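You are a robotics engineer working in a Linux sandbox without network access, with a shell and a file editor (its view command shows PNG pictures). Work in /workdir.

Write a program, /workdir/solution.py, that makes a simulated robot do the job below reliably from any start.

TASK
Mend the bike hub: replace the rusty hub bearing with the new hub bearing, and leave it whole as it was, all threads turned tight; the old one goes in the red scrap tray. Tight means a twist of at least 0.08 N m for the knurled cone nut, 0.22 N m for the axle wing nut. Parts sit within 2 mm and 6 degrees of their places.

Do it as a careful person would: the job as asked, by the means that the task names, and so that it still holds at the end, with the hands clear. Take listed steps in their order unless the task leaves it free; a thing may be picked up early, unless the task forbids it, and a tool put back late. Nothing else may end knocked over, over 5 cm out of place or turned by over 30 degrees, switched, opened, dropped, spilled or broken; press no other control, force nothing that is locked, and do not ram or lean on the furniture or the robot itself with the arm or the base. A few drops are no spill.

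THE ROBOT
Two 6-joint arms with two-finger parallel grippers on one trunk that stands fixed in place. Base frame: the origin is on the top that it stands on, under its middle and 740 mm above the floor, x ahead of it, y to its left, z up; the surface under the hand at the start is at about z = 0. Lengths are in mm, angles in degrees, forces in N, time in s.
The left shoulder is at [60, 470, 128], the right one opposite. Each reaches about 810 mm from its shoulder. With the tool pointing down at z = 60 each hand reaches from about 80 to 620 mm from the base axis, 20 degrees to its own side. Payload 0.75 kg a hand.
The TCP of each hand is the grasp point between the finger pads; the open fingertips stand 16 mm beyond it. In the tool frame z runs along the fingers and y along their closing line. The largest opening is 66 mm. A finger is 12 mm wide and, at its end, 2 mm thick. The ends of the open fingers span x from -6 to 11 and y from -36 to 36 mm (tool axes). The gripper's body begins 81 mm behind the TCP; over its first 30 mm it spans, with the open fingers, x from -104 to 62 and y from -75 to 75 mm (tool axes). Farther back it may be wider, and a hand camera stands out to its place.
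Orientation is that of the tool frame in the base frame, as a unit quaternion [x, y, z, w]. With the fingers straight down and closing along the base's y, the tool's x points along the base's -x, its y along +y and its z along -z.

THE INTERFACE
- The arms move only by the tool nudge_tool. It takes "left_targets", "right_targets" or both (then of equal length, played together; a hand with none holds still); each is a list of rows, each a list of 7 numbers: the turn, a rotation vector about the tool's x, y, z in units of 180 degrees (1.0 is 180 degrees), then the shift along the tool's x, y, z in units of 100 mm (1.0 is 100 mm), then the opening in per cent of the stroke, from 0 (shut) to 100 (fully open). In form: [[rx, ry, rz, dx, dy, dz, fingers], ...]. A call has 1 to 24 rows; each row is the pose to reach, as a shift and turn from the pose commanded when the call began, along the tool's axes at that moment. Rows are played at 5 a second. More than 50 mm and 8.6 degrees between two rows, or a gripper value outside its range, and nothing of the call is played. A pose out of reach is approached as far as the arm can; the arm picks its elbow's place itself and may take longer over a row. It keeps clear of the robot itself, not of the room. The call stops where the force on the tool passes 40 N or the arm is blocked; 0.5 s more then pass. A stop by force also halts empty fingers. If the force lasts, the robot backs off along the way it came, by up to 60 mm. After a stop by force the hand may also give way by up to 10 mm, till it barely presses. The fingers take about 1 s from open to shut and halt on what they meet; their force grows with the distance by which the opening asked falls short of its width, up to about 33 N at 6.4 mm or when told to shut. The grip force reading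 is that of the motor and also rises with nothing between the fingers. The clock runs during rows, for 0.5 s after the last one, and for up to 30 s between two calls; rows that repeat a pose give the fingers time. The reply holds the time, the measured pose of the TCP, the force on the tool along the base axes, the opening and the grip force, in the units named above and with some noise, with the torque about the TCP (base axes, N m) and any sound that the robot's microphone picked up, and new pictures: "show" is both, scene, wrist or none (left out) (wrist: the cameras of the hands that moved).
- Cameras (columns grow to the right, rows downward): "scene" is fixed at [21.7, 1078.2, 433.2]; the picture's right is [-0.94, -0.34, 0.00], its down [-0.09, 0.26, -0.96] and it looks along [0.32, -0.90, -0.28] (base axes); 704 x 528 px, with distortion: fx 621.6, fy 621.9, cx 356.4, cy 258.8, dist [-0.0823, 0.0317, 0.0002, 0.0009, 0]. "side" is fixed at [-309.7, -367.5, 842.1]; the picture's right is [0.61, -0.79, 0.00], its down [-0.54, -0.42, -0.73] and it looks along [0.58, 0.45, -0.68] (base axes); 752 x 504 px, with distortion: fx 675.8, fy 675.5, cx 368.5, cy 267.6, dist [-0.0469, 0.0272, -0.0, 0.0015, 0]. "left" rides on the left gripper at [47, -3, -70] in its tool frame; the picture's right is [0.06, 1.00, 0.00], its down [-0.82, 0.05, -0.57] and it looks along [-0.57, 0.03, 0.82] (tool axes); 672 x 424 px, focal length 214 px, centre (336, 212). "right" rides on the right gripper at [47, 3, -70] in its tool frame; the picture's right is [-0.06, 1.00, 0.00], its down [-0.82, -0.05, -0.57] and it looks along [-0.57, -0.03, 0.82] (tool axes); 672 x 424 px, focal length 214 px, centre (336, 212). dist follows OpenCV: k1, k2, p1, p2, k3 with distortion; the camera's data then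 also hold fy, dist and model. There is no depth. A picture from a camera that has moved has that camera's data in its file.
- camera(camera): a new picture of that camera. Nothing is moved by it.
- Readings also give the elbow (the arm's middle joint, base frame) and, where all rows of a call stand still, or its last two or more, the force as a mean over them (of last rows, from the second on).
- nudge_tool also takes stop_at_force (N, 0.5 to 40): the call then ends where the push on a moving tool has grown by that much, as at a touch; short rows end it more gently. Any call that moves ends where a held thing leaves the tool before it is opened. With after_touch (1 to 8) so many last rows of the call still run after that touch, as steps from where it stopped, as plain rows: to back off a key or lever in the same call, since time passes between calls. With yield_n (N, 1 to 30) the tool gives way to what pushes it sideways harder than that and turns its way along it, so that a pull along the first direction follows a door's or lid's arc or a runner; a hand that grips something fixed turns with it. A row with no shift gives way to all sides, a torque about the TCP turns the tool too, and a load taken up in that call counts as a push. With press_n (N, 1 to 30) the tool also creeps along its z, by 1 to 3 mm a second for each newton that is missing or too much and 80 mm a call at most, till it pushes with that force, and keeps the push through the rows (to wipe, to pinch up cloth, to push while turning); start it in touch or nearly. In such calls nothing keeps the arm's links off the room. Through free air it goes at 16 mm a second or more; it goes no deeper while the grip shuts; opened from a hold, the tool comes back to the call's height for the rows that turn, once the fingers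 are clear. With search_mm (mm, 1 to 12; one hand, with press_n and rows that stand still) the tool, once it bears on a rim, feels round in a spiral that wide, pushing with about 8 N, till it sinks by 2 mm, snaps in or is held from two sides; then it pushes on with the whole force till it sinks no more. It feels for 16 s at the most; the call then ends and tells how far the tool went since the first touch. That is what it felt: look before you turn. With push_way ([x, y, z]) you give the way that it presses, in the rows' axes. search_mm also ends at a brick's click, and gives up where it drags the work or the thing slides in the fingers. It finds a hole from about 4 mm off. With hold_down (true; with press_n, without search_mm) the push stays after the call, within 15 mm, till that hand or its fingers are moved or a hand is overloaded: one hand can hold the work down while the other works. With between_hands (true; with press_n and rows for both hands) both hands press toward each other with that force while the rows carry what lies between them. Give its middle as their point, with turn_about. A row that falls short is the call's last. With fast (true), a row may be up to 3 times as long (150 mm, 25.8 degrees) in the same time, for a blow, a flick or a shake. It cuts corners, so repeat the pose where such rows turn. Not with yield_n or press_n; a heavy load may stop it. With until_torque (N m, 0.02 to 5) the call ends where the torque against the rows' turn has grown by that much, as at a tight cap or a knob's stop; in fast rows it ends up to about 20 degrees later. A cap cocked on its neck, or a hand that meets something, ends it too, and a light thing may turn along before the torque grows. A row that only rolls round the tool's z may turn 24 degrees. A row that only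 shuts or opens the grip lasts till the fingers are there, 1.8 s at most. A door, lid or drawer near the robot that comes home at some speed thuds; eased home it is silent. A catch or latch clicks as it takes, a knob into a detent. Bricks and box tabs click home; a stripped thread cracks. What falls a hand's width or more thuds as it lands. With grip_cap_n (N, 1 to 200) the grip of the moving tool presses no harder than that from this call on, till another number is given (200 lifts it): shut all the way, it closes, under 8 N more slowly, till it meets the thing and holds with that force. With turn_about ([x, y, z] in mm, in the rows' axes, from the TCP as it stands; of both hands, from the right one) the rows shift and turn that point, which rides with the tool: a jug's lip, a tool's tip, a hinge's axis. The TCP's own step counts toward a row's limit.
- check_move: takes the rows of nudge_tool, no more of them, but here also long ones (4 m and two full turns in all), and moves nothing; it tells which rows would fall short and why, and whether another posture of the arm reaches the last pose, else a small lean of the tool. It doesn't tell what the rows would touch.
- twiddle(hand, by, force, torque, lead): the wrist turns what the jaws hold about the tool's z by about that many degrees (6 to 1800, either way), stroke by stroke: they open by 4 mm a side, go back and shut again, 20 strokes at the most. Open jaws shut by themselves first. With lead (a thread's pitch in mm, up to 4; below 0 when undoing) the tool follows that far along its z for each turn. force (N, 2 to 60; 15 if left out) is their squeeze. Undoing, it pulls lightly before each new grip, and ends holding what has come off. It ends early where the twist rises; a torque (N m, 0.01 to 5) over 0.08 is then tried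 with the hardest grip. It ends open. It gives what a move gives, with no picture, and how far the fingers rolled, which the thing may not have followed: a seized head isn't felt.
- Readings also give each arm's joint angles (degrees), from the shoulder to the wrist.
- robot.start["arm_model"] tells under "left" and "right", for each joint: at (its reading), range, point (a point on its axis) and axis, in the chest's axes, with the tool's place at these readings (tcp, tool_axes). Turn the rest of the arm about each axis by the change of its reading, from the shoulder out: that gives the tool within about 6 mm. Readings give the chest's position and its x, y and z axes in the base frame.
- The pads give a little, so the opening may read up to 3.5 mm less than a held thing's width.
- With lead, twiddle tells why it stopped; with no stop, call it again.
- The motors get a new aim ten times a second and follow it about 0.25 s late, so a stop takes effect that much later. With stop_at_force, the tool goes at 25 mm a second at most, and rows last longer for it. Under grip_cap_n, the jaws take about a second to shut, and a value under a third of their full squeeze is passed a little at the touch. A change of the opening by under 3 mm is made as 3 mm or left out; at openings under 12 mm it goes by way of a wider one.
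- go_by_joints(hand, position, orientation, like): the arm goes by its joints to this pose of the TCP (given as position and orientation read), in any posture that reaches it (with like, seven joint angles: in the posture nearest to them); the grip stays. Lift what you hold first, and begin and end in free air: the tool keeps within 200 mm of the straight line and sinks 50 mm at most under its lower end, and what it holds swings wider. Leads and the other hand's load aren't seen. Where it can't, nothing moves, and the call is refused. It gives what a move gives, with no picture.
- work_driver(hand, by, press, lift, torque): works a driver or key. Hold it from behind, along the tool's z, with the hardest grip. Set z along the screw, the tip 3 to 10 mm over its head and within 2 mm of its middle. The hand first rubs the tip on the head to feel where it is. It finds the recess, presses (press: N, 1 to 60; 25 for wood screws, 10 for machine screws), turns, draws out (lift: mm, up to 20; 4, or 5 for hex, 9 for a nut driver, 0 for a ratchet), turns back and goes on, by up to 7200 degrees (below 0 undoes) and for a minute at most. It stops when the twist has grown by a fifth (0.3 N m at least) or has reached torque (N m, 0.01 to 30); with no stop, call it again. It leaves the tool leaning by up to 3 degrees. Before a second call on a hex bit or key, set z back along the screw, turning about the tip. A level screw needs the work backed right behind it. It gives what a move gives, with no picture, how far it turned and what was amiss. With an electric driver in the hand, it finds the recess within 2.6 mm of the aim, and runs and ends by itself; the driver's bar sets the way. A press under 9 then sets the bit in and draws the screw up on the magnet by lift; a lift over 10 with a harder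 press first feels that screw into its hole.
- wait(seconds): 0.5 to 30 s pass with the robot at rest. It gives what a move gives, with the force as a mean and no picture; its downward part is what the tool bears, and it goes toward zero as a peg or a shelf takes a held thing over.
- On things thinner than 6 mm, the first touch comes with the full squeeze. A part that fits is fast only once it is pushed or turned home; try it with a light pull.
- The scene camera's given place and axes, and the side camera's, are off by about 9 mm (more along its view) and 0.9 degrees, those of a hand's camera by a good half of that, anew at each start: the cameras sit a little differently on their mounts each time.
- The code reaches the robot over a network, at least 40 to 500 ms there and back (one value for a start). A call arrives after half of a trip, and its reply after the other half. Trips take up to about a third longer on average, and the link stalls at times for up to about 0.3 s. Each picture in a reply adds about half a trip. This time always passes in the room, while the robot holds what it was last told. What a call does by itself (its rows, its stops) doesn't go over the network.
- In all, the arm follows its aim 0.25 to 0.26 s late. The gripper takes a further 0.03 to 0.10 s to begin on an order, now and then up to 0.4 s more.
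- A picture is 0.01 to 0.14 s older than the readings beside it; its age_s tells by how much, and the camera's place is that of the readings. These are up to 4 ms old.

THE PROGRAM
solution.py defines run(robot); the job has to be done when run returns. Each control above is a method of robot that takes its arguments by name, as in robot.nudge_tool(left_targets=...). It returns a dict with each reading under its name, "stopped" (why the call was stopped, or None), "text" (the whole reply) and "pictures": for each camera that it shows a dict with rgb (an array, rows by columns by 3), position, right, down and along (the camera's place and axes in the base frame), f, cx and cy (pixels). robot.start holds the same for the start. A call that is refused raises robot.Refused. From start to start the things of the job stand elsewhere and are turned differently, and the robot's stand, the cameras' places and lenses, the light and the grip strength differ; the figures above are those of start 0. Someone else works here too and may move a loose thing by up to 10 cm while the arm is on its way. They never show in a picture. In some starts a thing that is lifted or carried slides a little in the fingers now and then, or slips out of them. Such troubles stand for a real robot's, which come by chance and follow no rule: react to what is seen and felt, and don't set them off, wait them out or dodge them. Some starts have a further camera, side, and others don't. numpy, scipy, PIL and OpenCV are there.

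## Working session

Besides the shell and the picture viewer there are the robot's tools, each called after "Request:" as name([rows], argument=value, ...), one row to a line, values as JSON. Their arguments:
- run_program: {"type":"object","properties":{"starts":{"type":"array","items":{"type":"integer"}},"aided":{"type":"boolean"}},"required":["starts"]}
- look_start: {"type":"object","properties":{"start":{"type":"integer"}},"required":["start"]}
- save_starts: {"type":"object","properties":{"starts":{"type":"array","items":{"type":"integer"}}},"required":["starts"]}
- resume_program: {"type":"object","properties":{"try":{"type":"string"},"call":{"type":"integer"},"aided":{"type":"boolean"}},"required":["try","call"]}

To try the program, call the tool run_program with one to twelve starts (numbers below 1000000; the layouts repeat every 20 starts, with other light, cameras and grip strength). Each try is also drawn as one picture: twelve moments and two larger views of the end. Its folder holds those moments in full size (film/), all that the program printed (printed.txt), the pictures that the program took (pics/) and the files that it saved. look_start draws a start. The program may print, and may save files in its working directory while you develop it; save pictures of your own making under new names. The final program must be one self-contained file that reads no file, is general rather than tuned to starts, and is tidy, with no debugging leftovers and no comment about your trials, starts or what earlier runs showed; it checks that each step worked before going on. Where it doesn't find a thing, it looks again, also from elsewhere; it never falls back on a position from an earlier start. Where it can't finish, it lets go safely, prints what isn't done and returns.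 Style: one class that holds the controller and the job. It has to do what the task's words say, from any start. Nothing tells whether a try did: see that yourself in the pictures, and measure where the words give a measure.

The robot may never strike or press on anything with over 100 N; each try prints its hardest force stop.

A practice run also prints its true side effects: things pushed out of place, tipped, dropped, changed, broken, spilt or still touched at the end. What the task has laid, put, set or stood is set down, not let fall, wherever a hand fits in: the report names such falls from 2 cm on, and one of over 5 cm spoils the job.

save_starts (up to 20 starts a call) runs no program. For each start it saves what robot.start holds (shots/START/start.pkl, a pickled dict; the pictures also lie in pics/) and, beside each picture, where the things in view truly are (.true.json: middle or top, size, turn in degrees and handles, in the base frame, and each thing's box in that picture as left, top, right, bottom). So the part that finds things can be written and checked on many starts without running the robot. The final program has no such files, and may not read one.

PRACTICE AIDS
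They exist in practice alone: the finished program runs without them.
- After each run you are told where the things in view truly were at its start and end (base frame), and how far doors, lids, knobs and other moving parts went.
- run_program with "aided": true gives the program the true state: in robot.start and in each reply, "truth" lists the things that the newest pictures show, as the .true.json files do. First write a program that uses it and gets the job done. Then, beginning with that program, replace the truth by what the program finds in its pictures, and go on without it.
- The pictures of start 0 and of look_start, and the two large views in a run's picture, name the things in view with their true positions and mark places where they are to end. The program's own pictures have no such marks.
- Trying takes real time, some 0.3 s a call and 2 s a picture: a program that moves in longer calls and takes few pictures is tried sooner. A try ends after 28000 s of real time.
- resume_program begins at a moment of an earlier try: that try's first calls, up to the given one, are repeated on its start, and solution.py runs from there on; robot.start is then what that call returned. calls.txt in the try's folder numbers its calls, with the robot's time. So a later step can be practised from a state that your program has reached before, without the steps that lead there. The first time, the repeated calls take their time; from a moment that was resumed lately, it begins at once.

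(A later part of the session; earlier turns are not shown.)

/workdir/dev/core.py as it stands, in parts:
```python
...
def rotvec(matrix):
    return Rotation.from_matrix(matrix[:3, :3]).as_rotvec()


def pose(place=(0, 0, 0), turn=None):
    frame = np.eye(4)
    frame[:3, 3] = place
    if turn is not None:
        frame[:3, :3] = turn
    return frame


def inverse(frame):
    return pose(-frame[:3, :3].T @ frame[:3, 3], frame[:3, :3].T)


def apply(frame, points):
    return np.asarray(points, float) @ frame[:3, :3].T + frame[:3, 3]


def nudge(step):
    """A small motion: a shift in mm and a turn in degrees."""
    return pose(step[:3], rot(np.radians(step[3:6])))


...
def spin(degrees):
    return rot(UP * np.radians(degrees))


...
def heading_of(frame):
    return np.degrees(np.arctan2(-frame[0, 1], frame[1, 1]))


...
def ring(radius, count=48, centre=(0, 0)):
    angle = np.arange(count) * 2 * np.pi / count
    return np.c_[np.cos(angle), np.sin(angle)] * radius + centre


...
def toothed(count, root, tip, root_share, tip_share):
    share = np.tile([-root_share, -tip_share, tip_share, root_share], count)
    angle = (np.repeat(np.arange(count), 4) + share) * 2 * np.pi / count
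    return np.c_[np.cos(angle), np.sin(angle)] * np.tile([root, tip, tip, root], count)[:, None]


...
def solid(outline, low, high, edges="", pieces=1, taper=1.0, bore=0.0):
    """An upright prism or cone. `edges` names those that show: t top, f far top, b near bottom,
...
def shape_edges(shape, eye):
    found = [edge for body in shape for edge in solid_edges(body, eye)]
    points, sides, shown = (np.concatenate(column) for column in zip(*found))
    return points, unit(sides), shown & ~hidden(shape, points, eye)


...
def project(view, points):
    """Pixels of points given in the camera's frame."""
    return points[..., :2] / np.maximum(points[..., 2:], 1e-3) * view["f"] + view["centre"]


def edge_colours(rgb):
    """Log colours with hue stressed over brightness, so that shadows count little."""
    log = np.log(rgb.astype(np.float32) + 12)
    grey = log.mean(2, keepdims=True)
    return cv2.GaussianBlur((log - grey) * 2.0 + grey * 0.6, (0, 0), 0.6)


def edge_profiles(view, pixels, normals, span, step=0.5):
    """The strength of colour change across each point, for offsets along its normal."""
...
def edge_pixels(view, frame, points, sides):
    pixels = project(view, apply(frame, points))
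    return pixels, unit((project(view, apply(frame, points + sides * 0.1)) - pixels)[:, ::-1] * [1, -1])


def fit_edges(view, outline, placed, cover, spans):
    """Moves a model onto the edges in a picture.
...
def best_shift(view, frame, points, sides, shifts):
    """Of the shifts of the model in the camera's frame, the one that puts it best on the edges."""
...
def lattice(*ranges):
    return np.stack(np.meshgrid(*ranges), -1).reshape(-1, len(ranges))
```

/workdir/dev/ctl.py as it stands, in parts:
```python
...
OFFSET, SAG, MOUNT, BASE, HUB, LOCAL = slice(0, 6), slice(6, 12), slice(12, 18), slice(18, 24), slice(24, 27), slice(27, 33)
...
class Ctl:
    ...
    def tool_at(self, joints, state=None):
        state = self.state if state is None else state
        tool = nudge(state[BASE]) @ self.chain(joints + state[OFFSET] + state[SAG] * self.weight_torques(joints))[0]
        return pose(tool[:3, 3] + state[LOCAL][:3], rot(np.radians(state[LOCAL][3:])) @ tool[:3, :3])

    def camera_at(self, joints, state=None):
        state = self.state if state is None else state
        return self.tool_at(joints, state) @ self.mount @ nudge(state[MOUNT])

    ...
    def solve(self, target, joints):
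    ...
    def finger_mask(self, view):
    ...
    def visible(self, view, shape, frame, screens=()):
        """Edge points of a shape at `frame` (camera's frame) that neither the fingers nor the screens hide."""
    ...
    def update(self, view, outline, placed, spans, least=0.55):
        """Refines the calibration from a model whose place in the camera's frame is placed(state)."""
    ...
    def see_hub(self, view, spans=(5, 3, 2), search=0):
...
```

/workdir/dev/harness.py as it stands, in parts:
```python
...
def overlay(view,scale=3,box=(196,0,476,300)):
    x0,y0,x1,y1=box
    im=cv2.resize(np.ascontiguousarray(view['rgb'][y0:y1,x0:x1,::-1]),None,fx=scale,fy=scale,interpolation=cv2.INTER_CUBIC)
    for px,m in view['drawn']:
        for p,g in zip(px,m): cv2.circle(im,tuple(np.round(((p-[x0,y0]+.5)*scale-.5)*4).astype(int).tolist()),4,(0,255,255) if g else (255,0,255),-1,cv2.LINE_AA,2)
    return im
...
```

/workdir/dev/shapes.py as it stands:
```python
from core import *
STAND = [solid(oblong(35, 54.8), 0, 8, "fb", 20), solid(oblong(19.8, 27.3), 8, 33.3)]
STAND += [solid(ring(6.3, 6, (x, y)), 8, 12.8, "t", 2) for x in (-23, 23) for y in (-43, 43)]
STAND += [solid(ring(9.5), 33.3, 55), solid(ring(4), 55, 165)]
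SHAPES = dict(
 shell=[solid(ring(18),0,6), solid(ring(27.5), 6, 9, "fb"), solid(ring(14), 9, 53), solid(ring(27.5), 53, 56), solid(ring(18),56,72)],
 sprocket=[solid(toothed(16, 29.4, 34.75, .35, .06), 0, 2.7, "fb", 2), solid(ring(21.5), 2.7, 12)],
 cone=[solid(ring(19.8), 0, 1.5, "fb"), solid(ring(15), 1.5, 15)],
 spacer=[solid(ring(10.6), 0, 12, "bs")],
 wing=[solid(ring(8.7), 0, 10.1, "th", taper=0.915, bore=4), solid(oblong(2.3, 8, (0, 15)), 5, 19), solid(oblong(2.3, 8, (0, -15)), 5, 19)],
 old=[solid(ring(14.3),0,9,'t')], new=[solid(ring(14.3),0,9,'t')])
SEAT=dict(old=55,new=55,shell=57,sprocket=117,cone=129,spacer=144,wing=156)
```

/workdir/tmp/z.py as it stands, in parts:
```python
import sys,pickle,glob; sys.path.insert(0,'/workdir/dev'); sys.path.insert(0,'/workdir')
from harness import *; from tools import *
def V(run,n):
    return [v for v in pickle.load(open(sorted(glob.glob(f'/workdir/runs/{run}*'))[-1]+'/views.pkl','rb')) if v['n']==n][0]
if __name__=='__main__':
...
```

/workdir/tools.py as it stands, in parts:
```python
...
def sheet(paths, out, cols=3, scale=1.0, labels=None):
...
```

View /workdir/tmp/a.png

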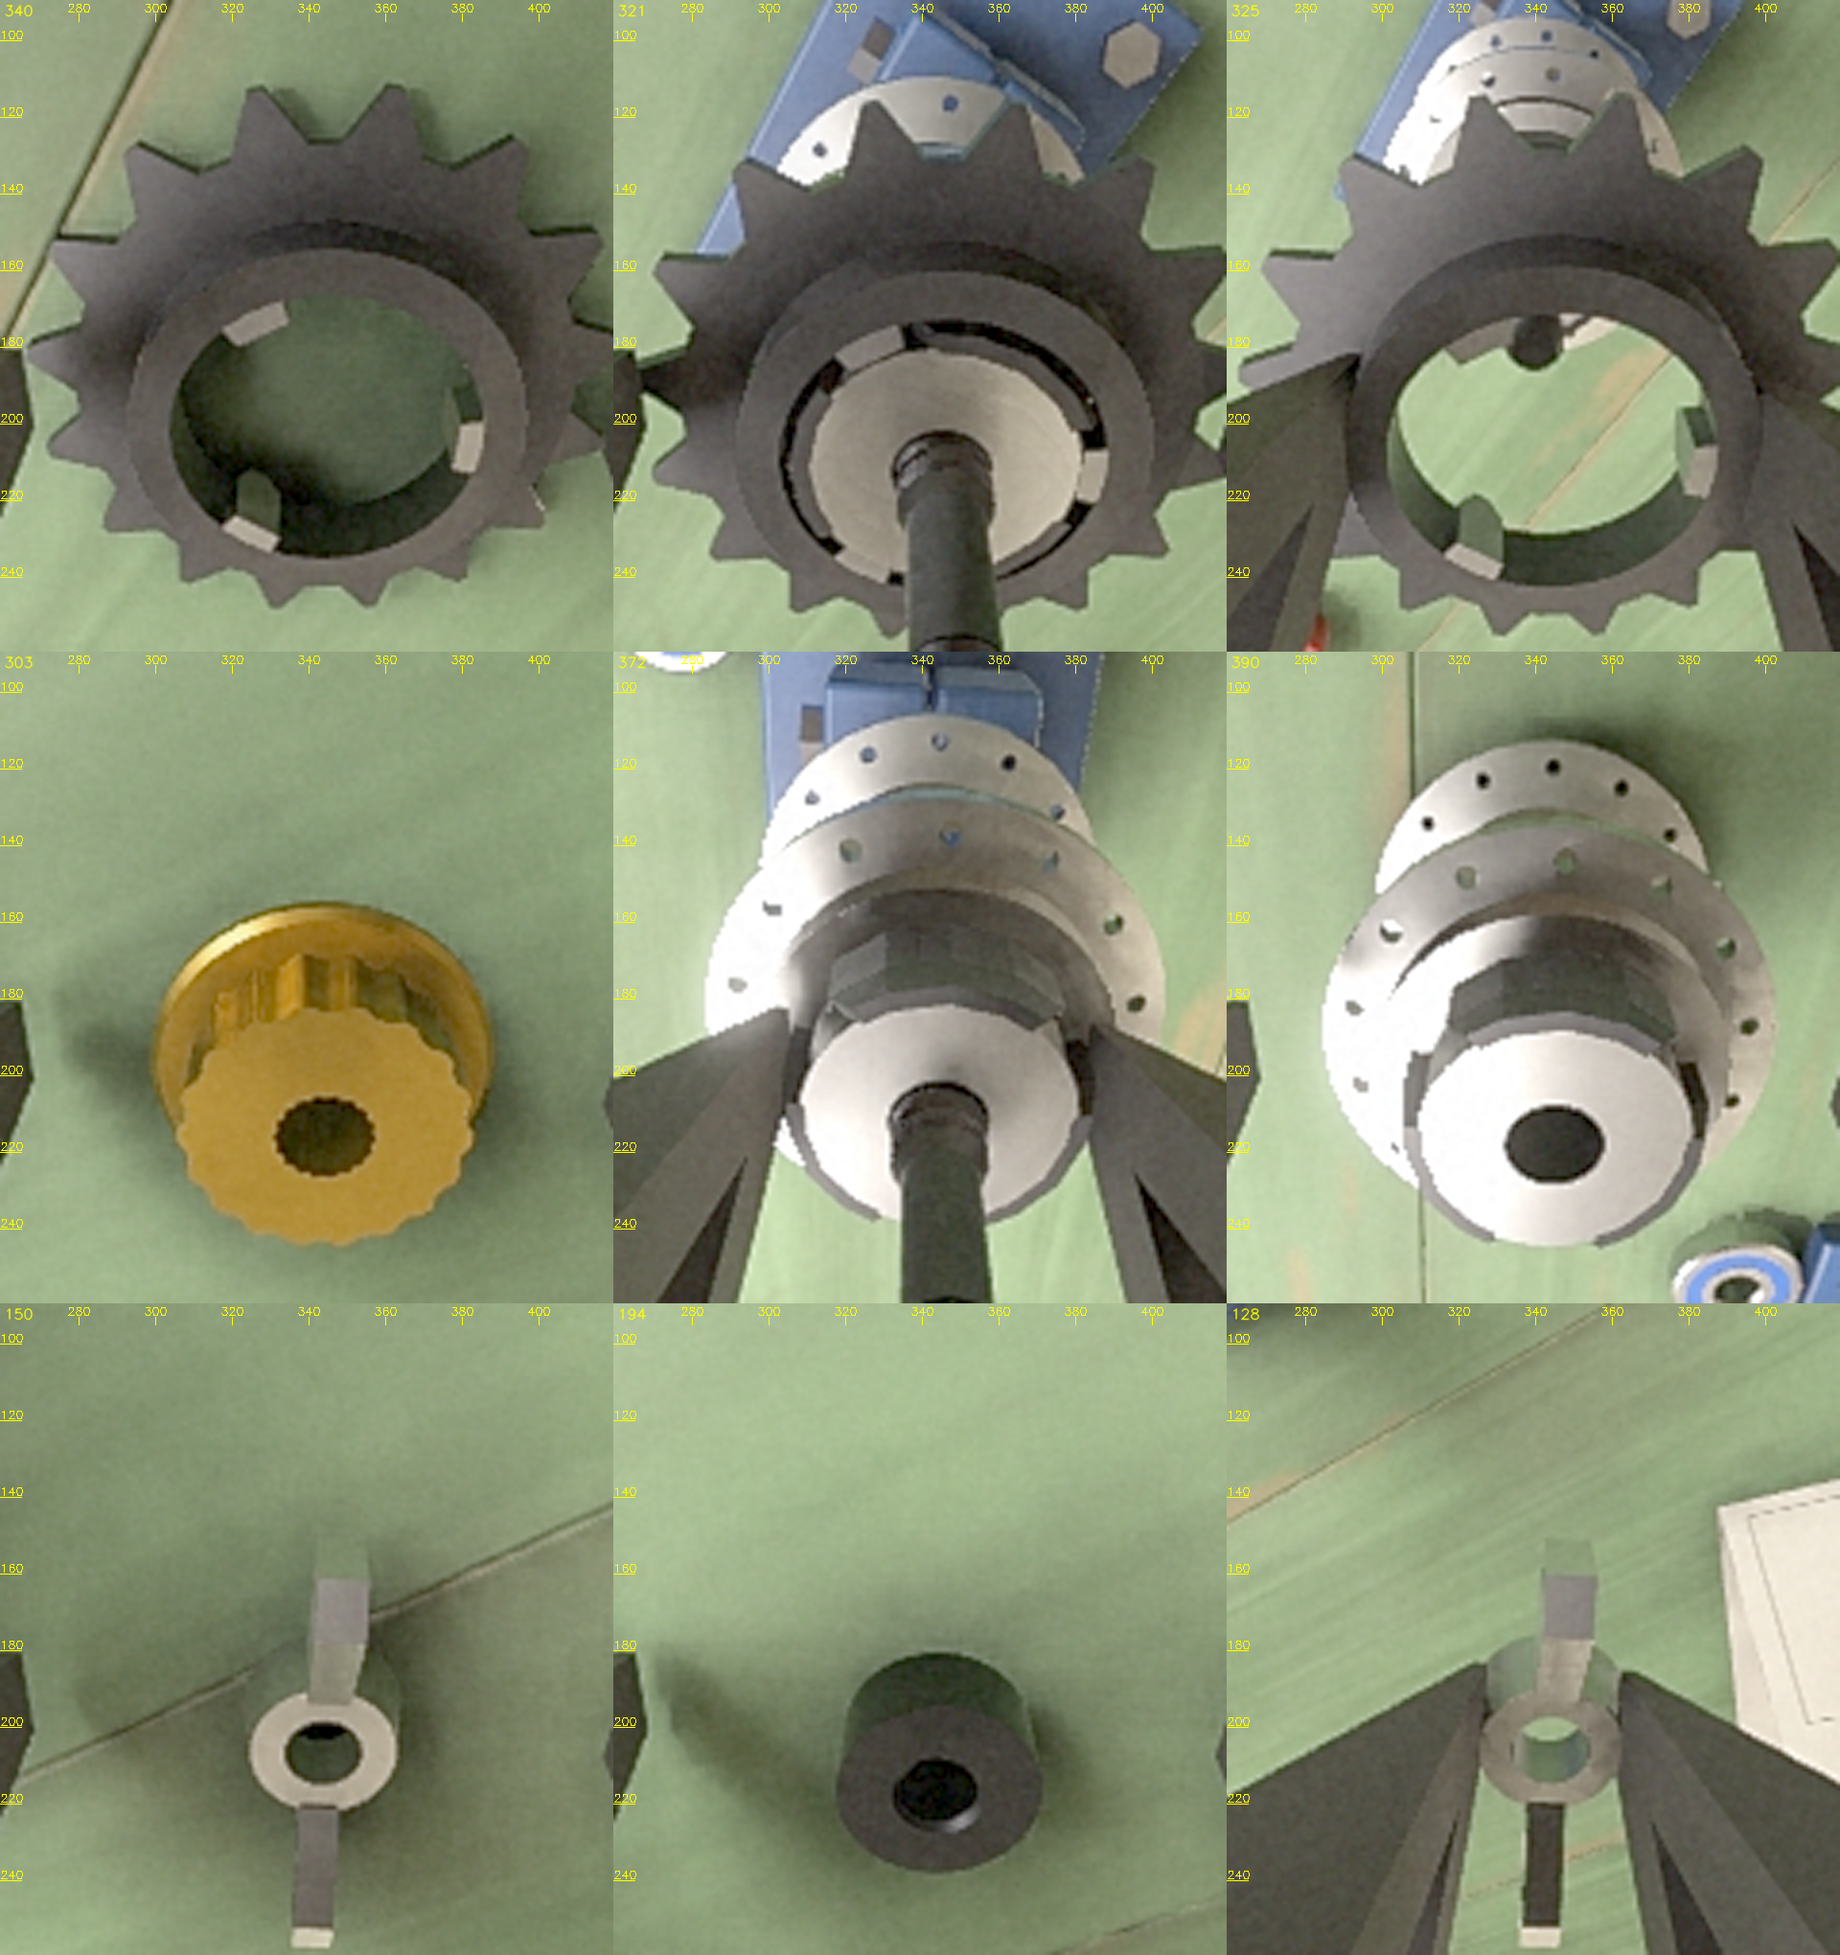

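```bash
cd /workdir; cat > dev/ba2.py <<'E'
import sys,pickle,glob; sys.path.insert(0,'/workdir/dev'); sys.path.insert(0,'/workdir')
from ctl import *; from harness import *; from tools import sheet
_C={}
def load(run,n):
    if run not in _C: _C[run]=pickle.load(open(sorted(glob.glob(f'/workdir/runs/{run}*'))[-1]+'/views.pkl','rb'))
    v=dict([v for v in _C[run] if v['n']==n][0]); c=Ctl.__new__(Ctl); c.__dict__.update(pickle.loads(v['snap']))
    v['edges']=edge_colours(v['rgb']); v['drawn']=[]; v['c']=c; v['cam']=c.camera_at(v['joints'])
    return v
def shown_mask(v,shape,frame):
    c=v['c']; points,sides,shown=shape_edges(shape,inverse(frame)[:3,3]); seen=apply(frame,points)
    if 'mask' not in v: v['mask']=c.finger_mask(v)
    col,row=np.clip(project(v,seen),0,np.array(v['mask'].shape[::-1])-1).astype(int).T
    return points,sides,shown&~v['mask'][row,col]
def fit(v,shape,spread,spans=(4,3,2),search=0,spins=None):
    c=v['c']; f=v['frame']
    if search:
        best=None
        sh=lattice(*[np.arange(-search,search+.1,.7)]*2,[0.])
        f=f.copy(); f[:3,3]+=best_shift(v,f,*c.visible(v,shape,f),sh@f[:3,:3].T)
    v['drawn']=[]
    x,g,share,n=fit_edges(v,lambda fr:c.visible(v,shape,fr),lambda s:f@nudge(s),np.diag(np.array(spread,float)**2),spans)
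    v['frame']=f@nudge(x); return x,share,n
def bundle(views,model,p,free,iters=5):
    p=dict(p)
    for it in range(iters):
        A=np.zeros((len(free),)*2); b=np.zeros(len(free)); tot=[]
        for v in views:
            m=v.get('model',model); S=m(p); fit(v,S,v['spread'],(2,)); f=v['frame']; eye=inverse(f)[:3,3]
            P,D,g=shown_mask(v,S,f); px,nr=edge_pixels(v,f,P[g],D[g])
            off,st=edge_profiles(v,px,nr,2.5,0.25); k=st.argmax(1); r=off[k]; w=1/(1+(r/.7)**2)*np.minimum(st.max(1)/.15,1)**2*(np.abs(r)<2.4)
            Jp=np.stack([((project(v,apply(f@nudge(d),P[g]))-px)*nr).sum(1)/1e-3 for d in np.eye(6)*1e-3],1)
            Js=[]
            for kk in free:
                q=dict(p); q[kk]+=1e-3; Js.append(((project(v,apply(f,shape_edges(m(q),eye)[0][g]))-px)*nr).sum(1)/1e-3)
            Js=np.stack(Js,1)
            Hpp=Jp.T@(Jp*w[:,None])+np.diag(1/np.array(v['spread'],float)**2); Hps=Jp.T@(Js*w[:,None]); K=np.linalg.solve(Hpp,Hps)
            A+=Js.T@(Js*w[:,None])-Hps.T@K; b+=Js.T@(w*r)-K.T@(Jp.T@(w*r)); tot.append(r[w>.2])
        d=np.linalg.solve(A+np.eye(len(free))*3,b)
        for kk,x in zip(free,d): p[kk]+=x
        print(it,np.concatenate(tot).std().round(3),{k:round(float(p[k]),2) for k in free})
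    for v in views:
        r=fit(v,v.get('model',model)(p),v['spread'],(2,)); W=v['cam']@v['frame']; T=inverse(v['c'].tool_at(v['joints']))@W
        print(v['n'],'share %.2f'%r[1],r[2],'world',W[:3,3],np.degrees(rotvec(W)),'tool',T[:3,3])
    return p
def draw(views,sc=3,box=(250,60,430,270)):
    sheet([overlay(v,sc,box) for v in views],'/workdir/tmp/a.png',max(1,int(1990/((box[2]-box[0])*sc))),labels=[v['n'] for v in views])
def placed(run,n,xyz,turn=0,spread=(2,2,.5,.3,.3,.01)):
    v=load(run,n); v['frame']=inverse(v['cam'])@pose(xyz,spin(turn)); v['spread']=spread; return v
def held(run,n,below,turn=0,spread=(2,2,1.5,1,1,.01),fwd=0):
    v=load(run,n); T=v['c'].tool_at(v['joints']); h=heading_of(T)
    v['frame']=inverse(v['cam'])@pose(T[:3,3]-[0,0,below]+spin(h)[:,0]*fwd,spin(h+turn)); v['spread']=spread; return v
def onhub(run,n,z,turn=0,spread=(1,1,.5,.3,.3,.01)):
    v=load(run,n); v['c'].see_hub(v); v['drawn']=[]; v['cam']=v['c'].camera_at(v['joints']); v['frame']=inverse(v['cam'])@pose([*v['c'].state[HUB][:2],z],spin(turn)); v['spread']=spread; return v
E
cat > tmp/cal1.py <<'E'
import sys; sys.path.insert(0,'/workdir/dev')
from ba2 import *
cone=lambda p:[solid(ring(p['rf']),0,p['hf'],'fb'),solid(ring(p['r']),p['hf'],15,'th',bore=p['b'])]
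p=dict(rf=19.6,hf=1.5,r=14.8,b=4.8)
V=[held('014',n,21) for n in (282,287,299,301)]+[placed('014',n,(230,240,0)) for n in (303,305)]+[placed('018',452,(230,240,0))]
for v in V: print(fit(v,cone(p),v['spread'],search=6))
p=bundle(V,cone,p,['rf','hf','r','b'])
sp=lambda p:[solid(ring(p['r']),0,p['h'],'bsfh',bore=p['b'])]
p=dict(r=10.6,h=12,b=4.3)
V2=[held('007',n,18.5) for n in (175,178,183)]+[placed('007',n,(300,230,0)) for n in (194,196)]
for v in V2: print(fit(v,sp(p),v['spread'],search=5))
p=bundle(V2,sp,p,['r','b'])
draw(V+V2,2.7)
E
python3 tmp/cal1.py
```

```text
(array([-0.31, -0.27, -0.41,  0.06,  0.34, -0.  ]), np.float64(0.7926829268292683), 82)
(array([ 0.43,  0.21, -0.27,  0.08, -0.12,  0.  ]), np.float64(0.8658536585365854), 82)
(array([ 0.05, -0.45, -0.43, -0.27, -0.3 , -0.  ]), np.float64(0.8536585365853658), 82)
(array([-0.25, -0.33, -0.14,  0.  , -0.05, -0.  ]), np.float64(0.9390243902439024), 82)
(array([-0.43,  0.5 ,  0.57, -0.05, -0.04, -0.  ]), np.float64(0.9017857142857143), 112)
(array([-0.07, -0.39,  0.43, -0.06,  0.02, -0.  ]), np.float64(0.8434782608695652), 115)
(array([ 0.31,  0.69, -0.01,  0.03, -0.01,  0.  ]), np.float64(0.8189655172413793), 116)
0 0.597 {'rf': 19.58, 'hf': 1.88, 'r': 14.8, 'b': 4.99}
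1 0.53 {'rf': 19.55, 'hf': 2.21, 'r': 14.8, 'b': 5.04}
2 0.537 {'rf': 19.5, 'hf': 2.43, 'r': 14.79, 'b': 5.06}
3 0.512 {'rf': 19.48, 'hf': 2.6, 'r': 14.78, 'b': 5.06}
4 0.515 {'rf': 19.44, 'hf': 2.75, 'r': 14.76, 'b': 5.06}
282 share 0.79 82 world [252.97  99.27 175.14] [-0.57  1.19 97.37] tool [ 1.12 -0.05 21.13]
287 share 0.94 82 world [228.39 239.98 210.87] [ -0.21   0.27 -29.88] tool [ 0.85 -0.06 21.12]
299 share 0.90 81 world [229.57 240.24  14.26] [ -1.25  -0.15 -29.9 ] tool [ 0.56 -0.18 21.48]
301 share 0.94 82 world [229.47 238.72   0.7 ] [  0.1    0.64 -30.34] tool [ 0.97  0.02 21.06]
303 share 0.94 112 world [229.62 238.83   0.92] [-0.04  0.   -0.  ] tool [ 0.05 -0.01 19.28]
305 share 0.84 116 world [229.8  238.66   1.36] [-0.16  0.2  -0.  ] tool [-0.63 -0.16 63.06]
452 share 0.83 117 world [230.73 236.94  -0.29] [ 0.18 -0.07  0.  ] tool [-45.05  97.81 199.85]
(array([-1.96,  0.08,  2.53, -0.06,  0.3 , -0.  ]), np.float64(0.765625), 64)
(array([-1.93, -0.05,  2.68,  0.19,  0.59,  0.  ]), np.float64(0.8888888888888888), 63)
(array([-2.2 , -0.63,  3.06,  0.22,  0.62, -0.  ]), np.float64(0.8888888888888888), 63)
(array([-0.52,  0.03,  0.56,  0.04, -0.13, -0.  ]), np.float64(0.875), 88)
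(array([ 0.21, -0.05,  0.25, -0.03, -0.07, -0.  ]), np.float64(0.9886363636363636), 88)
0 0.539 {'r': 10.65, 'b': 4.4}
1 0.491 {'r': 10.67, 'b': 4.47}
2 0.485 {'r': 10.68, 'b': 4.53}
3 0.454 {'r': 10.67, 'b': 4.56}
4 0.444 {'r': 10.67, 'b': 4.58}
175 share 0.83 64 world [251.44 102.65 232.18] [  0.45   2.92 -60.45] tool [-1.24 -0.03 15.68]
178 share 0.90 63 world [298.74 229.66 233.63] [  1.42   3.02 -30.06] tool [-1.09  0.02 15.65]
183 share 0.98 63 world [301.09 229.18  17.85] [  1.45   2.99 -30.19] tool [-0.87  0.03 15.32]
194 share 0.90 88 world [301.31 228.74   1.31] [ 0.42 -0.53  0.  ] tool [-1.64  0.2  17.28]
196 share 0.94 88 world [301.47 228.51   0.68] [-0.2  -0.42 -0.  ] tool [-3.92 -0.67 62.31]
```

View /workdir/tmp/a.png

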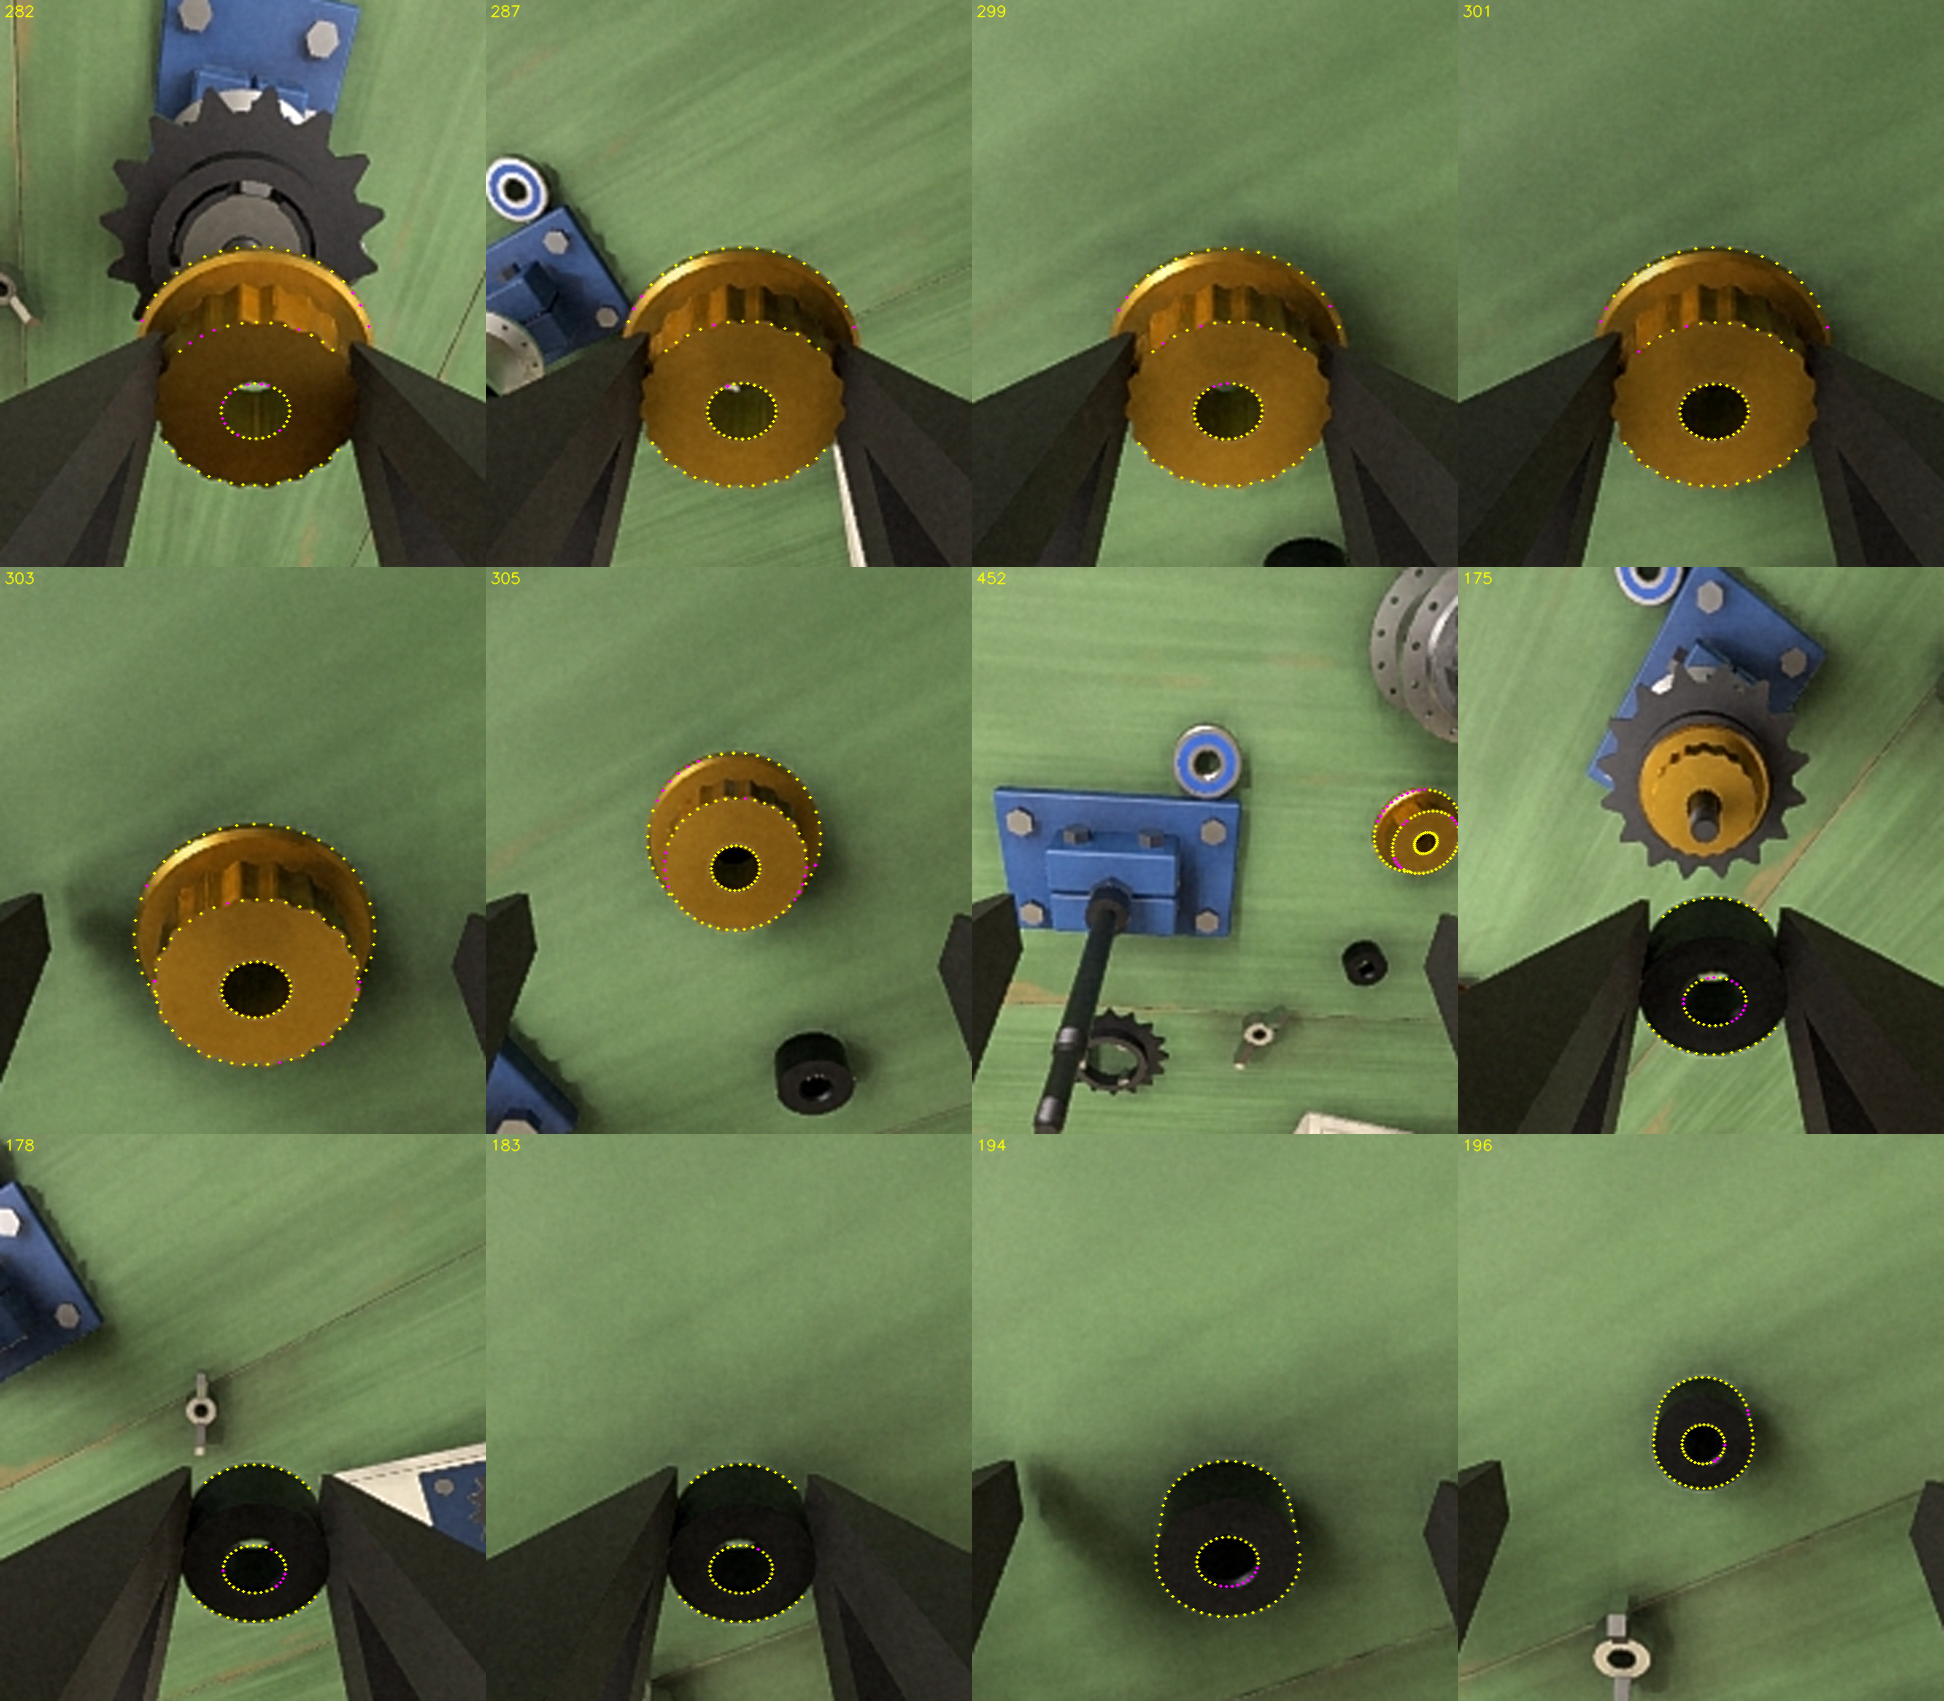

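```bash
cd /workdir; cat > tmp/cal2.py <<'E'
import sys; sys.path.insert(0,'/workdir/dev')
from ba2 import *
spk=lambda p:[solid(toothed(16,p['root'],p['tip'],p['rs'],p['ts']),0,p['t'],'fb',2,bore=p['b']),solid(ring(p['r']),p['t'],12,'th',bore=p['b'])]
p=dict(root=29.4,tip=34.75,rs=.35,ts=.06,t=2.7,r=21.3,b=16.5)
S=(2,2,1.5,1,1,6); S2=(2,2,.5,.3,.3,6)
V=[held('014',n,20,60,S) for n in (325,330,336)]+[placed('014',n,(380,90,0),0,S2) for n in (340,342)]+[onhub('014',n,117,0,(1,1,.5,.3,.3,6)) for n in (308,310,314,321)]
for v in V:
    best=[]
    f0=v['frame'].copy()
    for a in (0,7.5,15):
        v['frame']=f0@pose((0,0,0),spin(a)); r=fit(v,spk(p),v['spread'],search=3); best.append((r[1],v['frame']))
    v['frame']=max(best,key=lambda b:b[0])[1]; print([round(b[0],2) for b in best])
p=bundle(V,spk,p,['root','tip','rs','ts','t','r','b'])
sh=lambda p:[solid(ring(19),0,6),solid(ring(p['r1']),p['z1']-3,p['z1'],'t'),solid(ring(14),9,53),solid(ring(p['r1']),p['z2']-3,p['z2'],'t'),solid(ring(19),56,60),solid(ring(p['rd']),60,72,'th',bore=p['b'])]
p=dict(r1=27,z1=9,z2=56,rd=14,b=5.3)
V2=[held('015',n,78) for n in (377,382,386)]+[placed('015',n,(150,230,0)) for n in (390,392)]+[onhub('014',n,57) for n in (345,347,349,351,357)]
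for v in V2: print(fit(v,sh(p),v['spread'],search=4))
p=bundle(V2,sh,p,['r1','z1','z2','rd','b'])
draw(V+V2,2.2,(250,60,430,270))
E
python3 tmp/cal2.py
```

```text
[np.float64(0.7), np.float64(0.3), np.float64(0.3)]
[np.float64(0.73), np.float64(0.31), np.float64(0.32)]
[np.float64(0.68), np.float64(0.41), np.float64(0.33)]
[np.float64(0.7), np.float64(0.76), np.float64(0.71)]
[np.float64(0.8), np.float64(0.81), np.float64(0.35)]
[np.float64(0.82), np.float64(0.58), np.float64(0.74)]
[np.float64(0.86), np.float64(0.86), np.float64(0.57)]
[np.float64(0.76), np.float64(0.77), np.float64(0.77)]
[np.float64(0.7), np.float64(0.6), np.float64(0.69)]
0 0.506 {'root': 29.22, 'tip': 34.61, 'rs': 0.34, 'ts': 0.06, 't': 3.12, 'r': 21.71, 'b': 16.8}
1 0.423 {'root': 29.17, 'tip': 34.55, 'rs': 0.34, 'ts': 0.05, 't': 3.34, 'r': 21.83, 'b': 17.03}
2 0.369 {'root': 29.17, 'tip': 34.56, 'rs': 0.34, 'ts': 0.05, 't': 3.46, 'r': 21.88, 'b': 17.14}
3 0.345 {'root': 29.19, 'tip': 34.59, 'rs': 0.34, 'ts': 0.05, 't': 3.51, 'r': 21.91, 'b': 17.19}
4 0.333 {'root': 29.21, 'tip': 34.63, 'rs': 0.34, 'ts': 0.05, 't': 3.55, 'r': 21.94, 'b': 17.23}
325 share 0.88 152 world [255.95  98.99 177.89] [-0.04  0.    0.79] tool [ 0.43 -0.   19.24]
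330 share 0.91 152 world [379.6   90.92 208.12] [-0.21  0.16  0.39] tool [ 0.42 -0.02 19.26]
336 share 0.84 151 world [379.76  90.33  15.86] [-0.48 -0.58  0.59] tool [ 0.44 -0.01 19.23]
340 share 0.87 197 world [379.1   90.26  -0.69] [ 0.09 -0.06  0.01] tool [ 0.39  0.28 24.16]
342 share 0.90 208 world [379.    90.06  -0.36] [-0.2   0.   -0.13] tool [-0.44 -0.39 65.36]
308 share 0.83 208 world [254.07  99.3  116.83] [-0.17  0.02  0.  ] tool [-1.88 -2.06 81.77]
310 share 0.83 187 world [254.2   99.21 116.75] [0.17 0.16 0.04] tool [-17.48   1.19  97.83]
314 share 0.81 186 world [253.93  98.93 116.68] [ 0.06  0.22 -0.02] tool [-15.22   1.63  99.45]
321 share 0.90 191 world [254.09  98.96 116.57] [ 0.27 -0.25 -0.11] tool [-0.1   0.49 19.27]
(array([ 0.8 ,  0.33,  0.14, -0.04, -0.62,  0.  ]), np.float64(0.84375), 128)
(array([ 1.28, -0.07,  0.19,  0.18, -1.01,  0.  ]), np.float64(0.8582677165354331), 127)
(array([ 1.35,  0.1 ,  0.13,  0.32, -1.02,  0.  ]), np.float64(0.8359375), 128)
(array([0.02, 0.24, 0.84, 0.64, 0.02, 0.  ]), np.float64(0.8251748251748252), 143)
(array([-0.04, -0.  ,  1.03,  0.6 ,  0.07, -0.  ]), np.float64(0.76), 150)
(array([-0.31,  0.  ,  0.73,  0.46,  0.23, -0.  ]), np.float64(0.7142857142857143), 147)
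(array([-0.22,  0.08,  0.86,  0.41,  0.22,  0.  ]), np.float64(0.7039473684210527), 152)
(array([ 0.71,  0.64,  0.89, -0.09, -0.08, -0.  ]), np.float64(0.5364238410596026), 151)
(array([-0.86, -0.19,  0.81, -0.04,  0.44,  0.  ]), np.float64(0.673202614379085), 153)
(array([-0.56,  0.29,  0.47,  0.57,  0.27,  0.  ]), np.float64(0.704225352112676), 142)
0 0.645 {'r1': 27.37, 'z1': 9.31, 'z2': 55.06, 'rd': 13.99, 'b': 5.13}
1 0.587 {'r1': 27.56, 'z1': 9.45, 'z2': 54.23, 'rd': 13.98, 'b': 5.09}
2 0.507 {'r1': 27.63, 'z1': 9.46, 'z2': 53.79, 'rd': 13.96, 'b': 5.09}
3 0.483 {'r1': 27.66, 'z1': 9.46, 'z2': 53.6, 'rd': 13.94, 'b': 5.09}
4 0.468 {'r1': 27.66, 'z1': 9.46, 'z2': 53.52, 'rd': 13.92, 'b': 5.08}
377 share 0.92 126 world [252.94  98.82 181.5 ] [ -1.09  -1.12 -89.66] tool [-0.82  0.01 78.02]
382 share 0.91 127 world [146.9  230.9  193.65] [ -1.18  -1.56 -90.03] tool [-0.98  0.06 78.08]
386 share 0.92 126 world [150.44 228.45  14.74] [ -1.14  -1.68 -89.91] tool [-0.87  0.06 77.97]
390 share 0.90 141 world [150.99 225.69   1.02] [ 0.2  -0.03 -0.  ] tool [-1.35  0.34 77.24]
392 share 0.86 148 world [150.92 225.77   2.04] [ 0.24 -0.01 -0.  ] tool [ -4.15   1.56 123.51]
345 share 0.81 147 world [254.26  99.73  58.57] [ 0.28  0.06 -0.  ] tool [  2.6   -2.92 139.58]
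347 share 0.86 151 world [253.12 101.69  59.33] [ 0.57  0.09 -0.  ] tool [ 12.21   2.54 153.6 ]
349 share 0.76 150 world [256.87 101.98  59.98] [-0.29 -0.1  -0.  ] tool [ 14.03  -0.88 147.43]
351 share 0.84 151 world [250.95  98.37  58.99] [ 0.14  0.78 -0.  ] tool [ 13.26  -0.3  149.69]
357 share 0.81 140 world [254.39  99.81  57.33] [ 0.3   0.04 -0.  ] tool [ 1.44  1.51 75.81]
```

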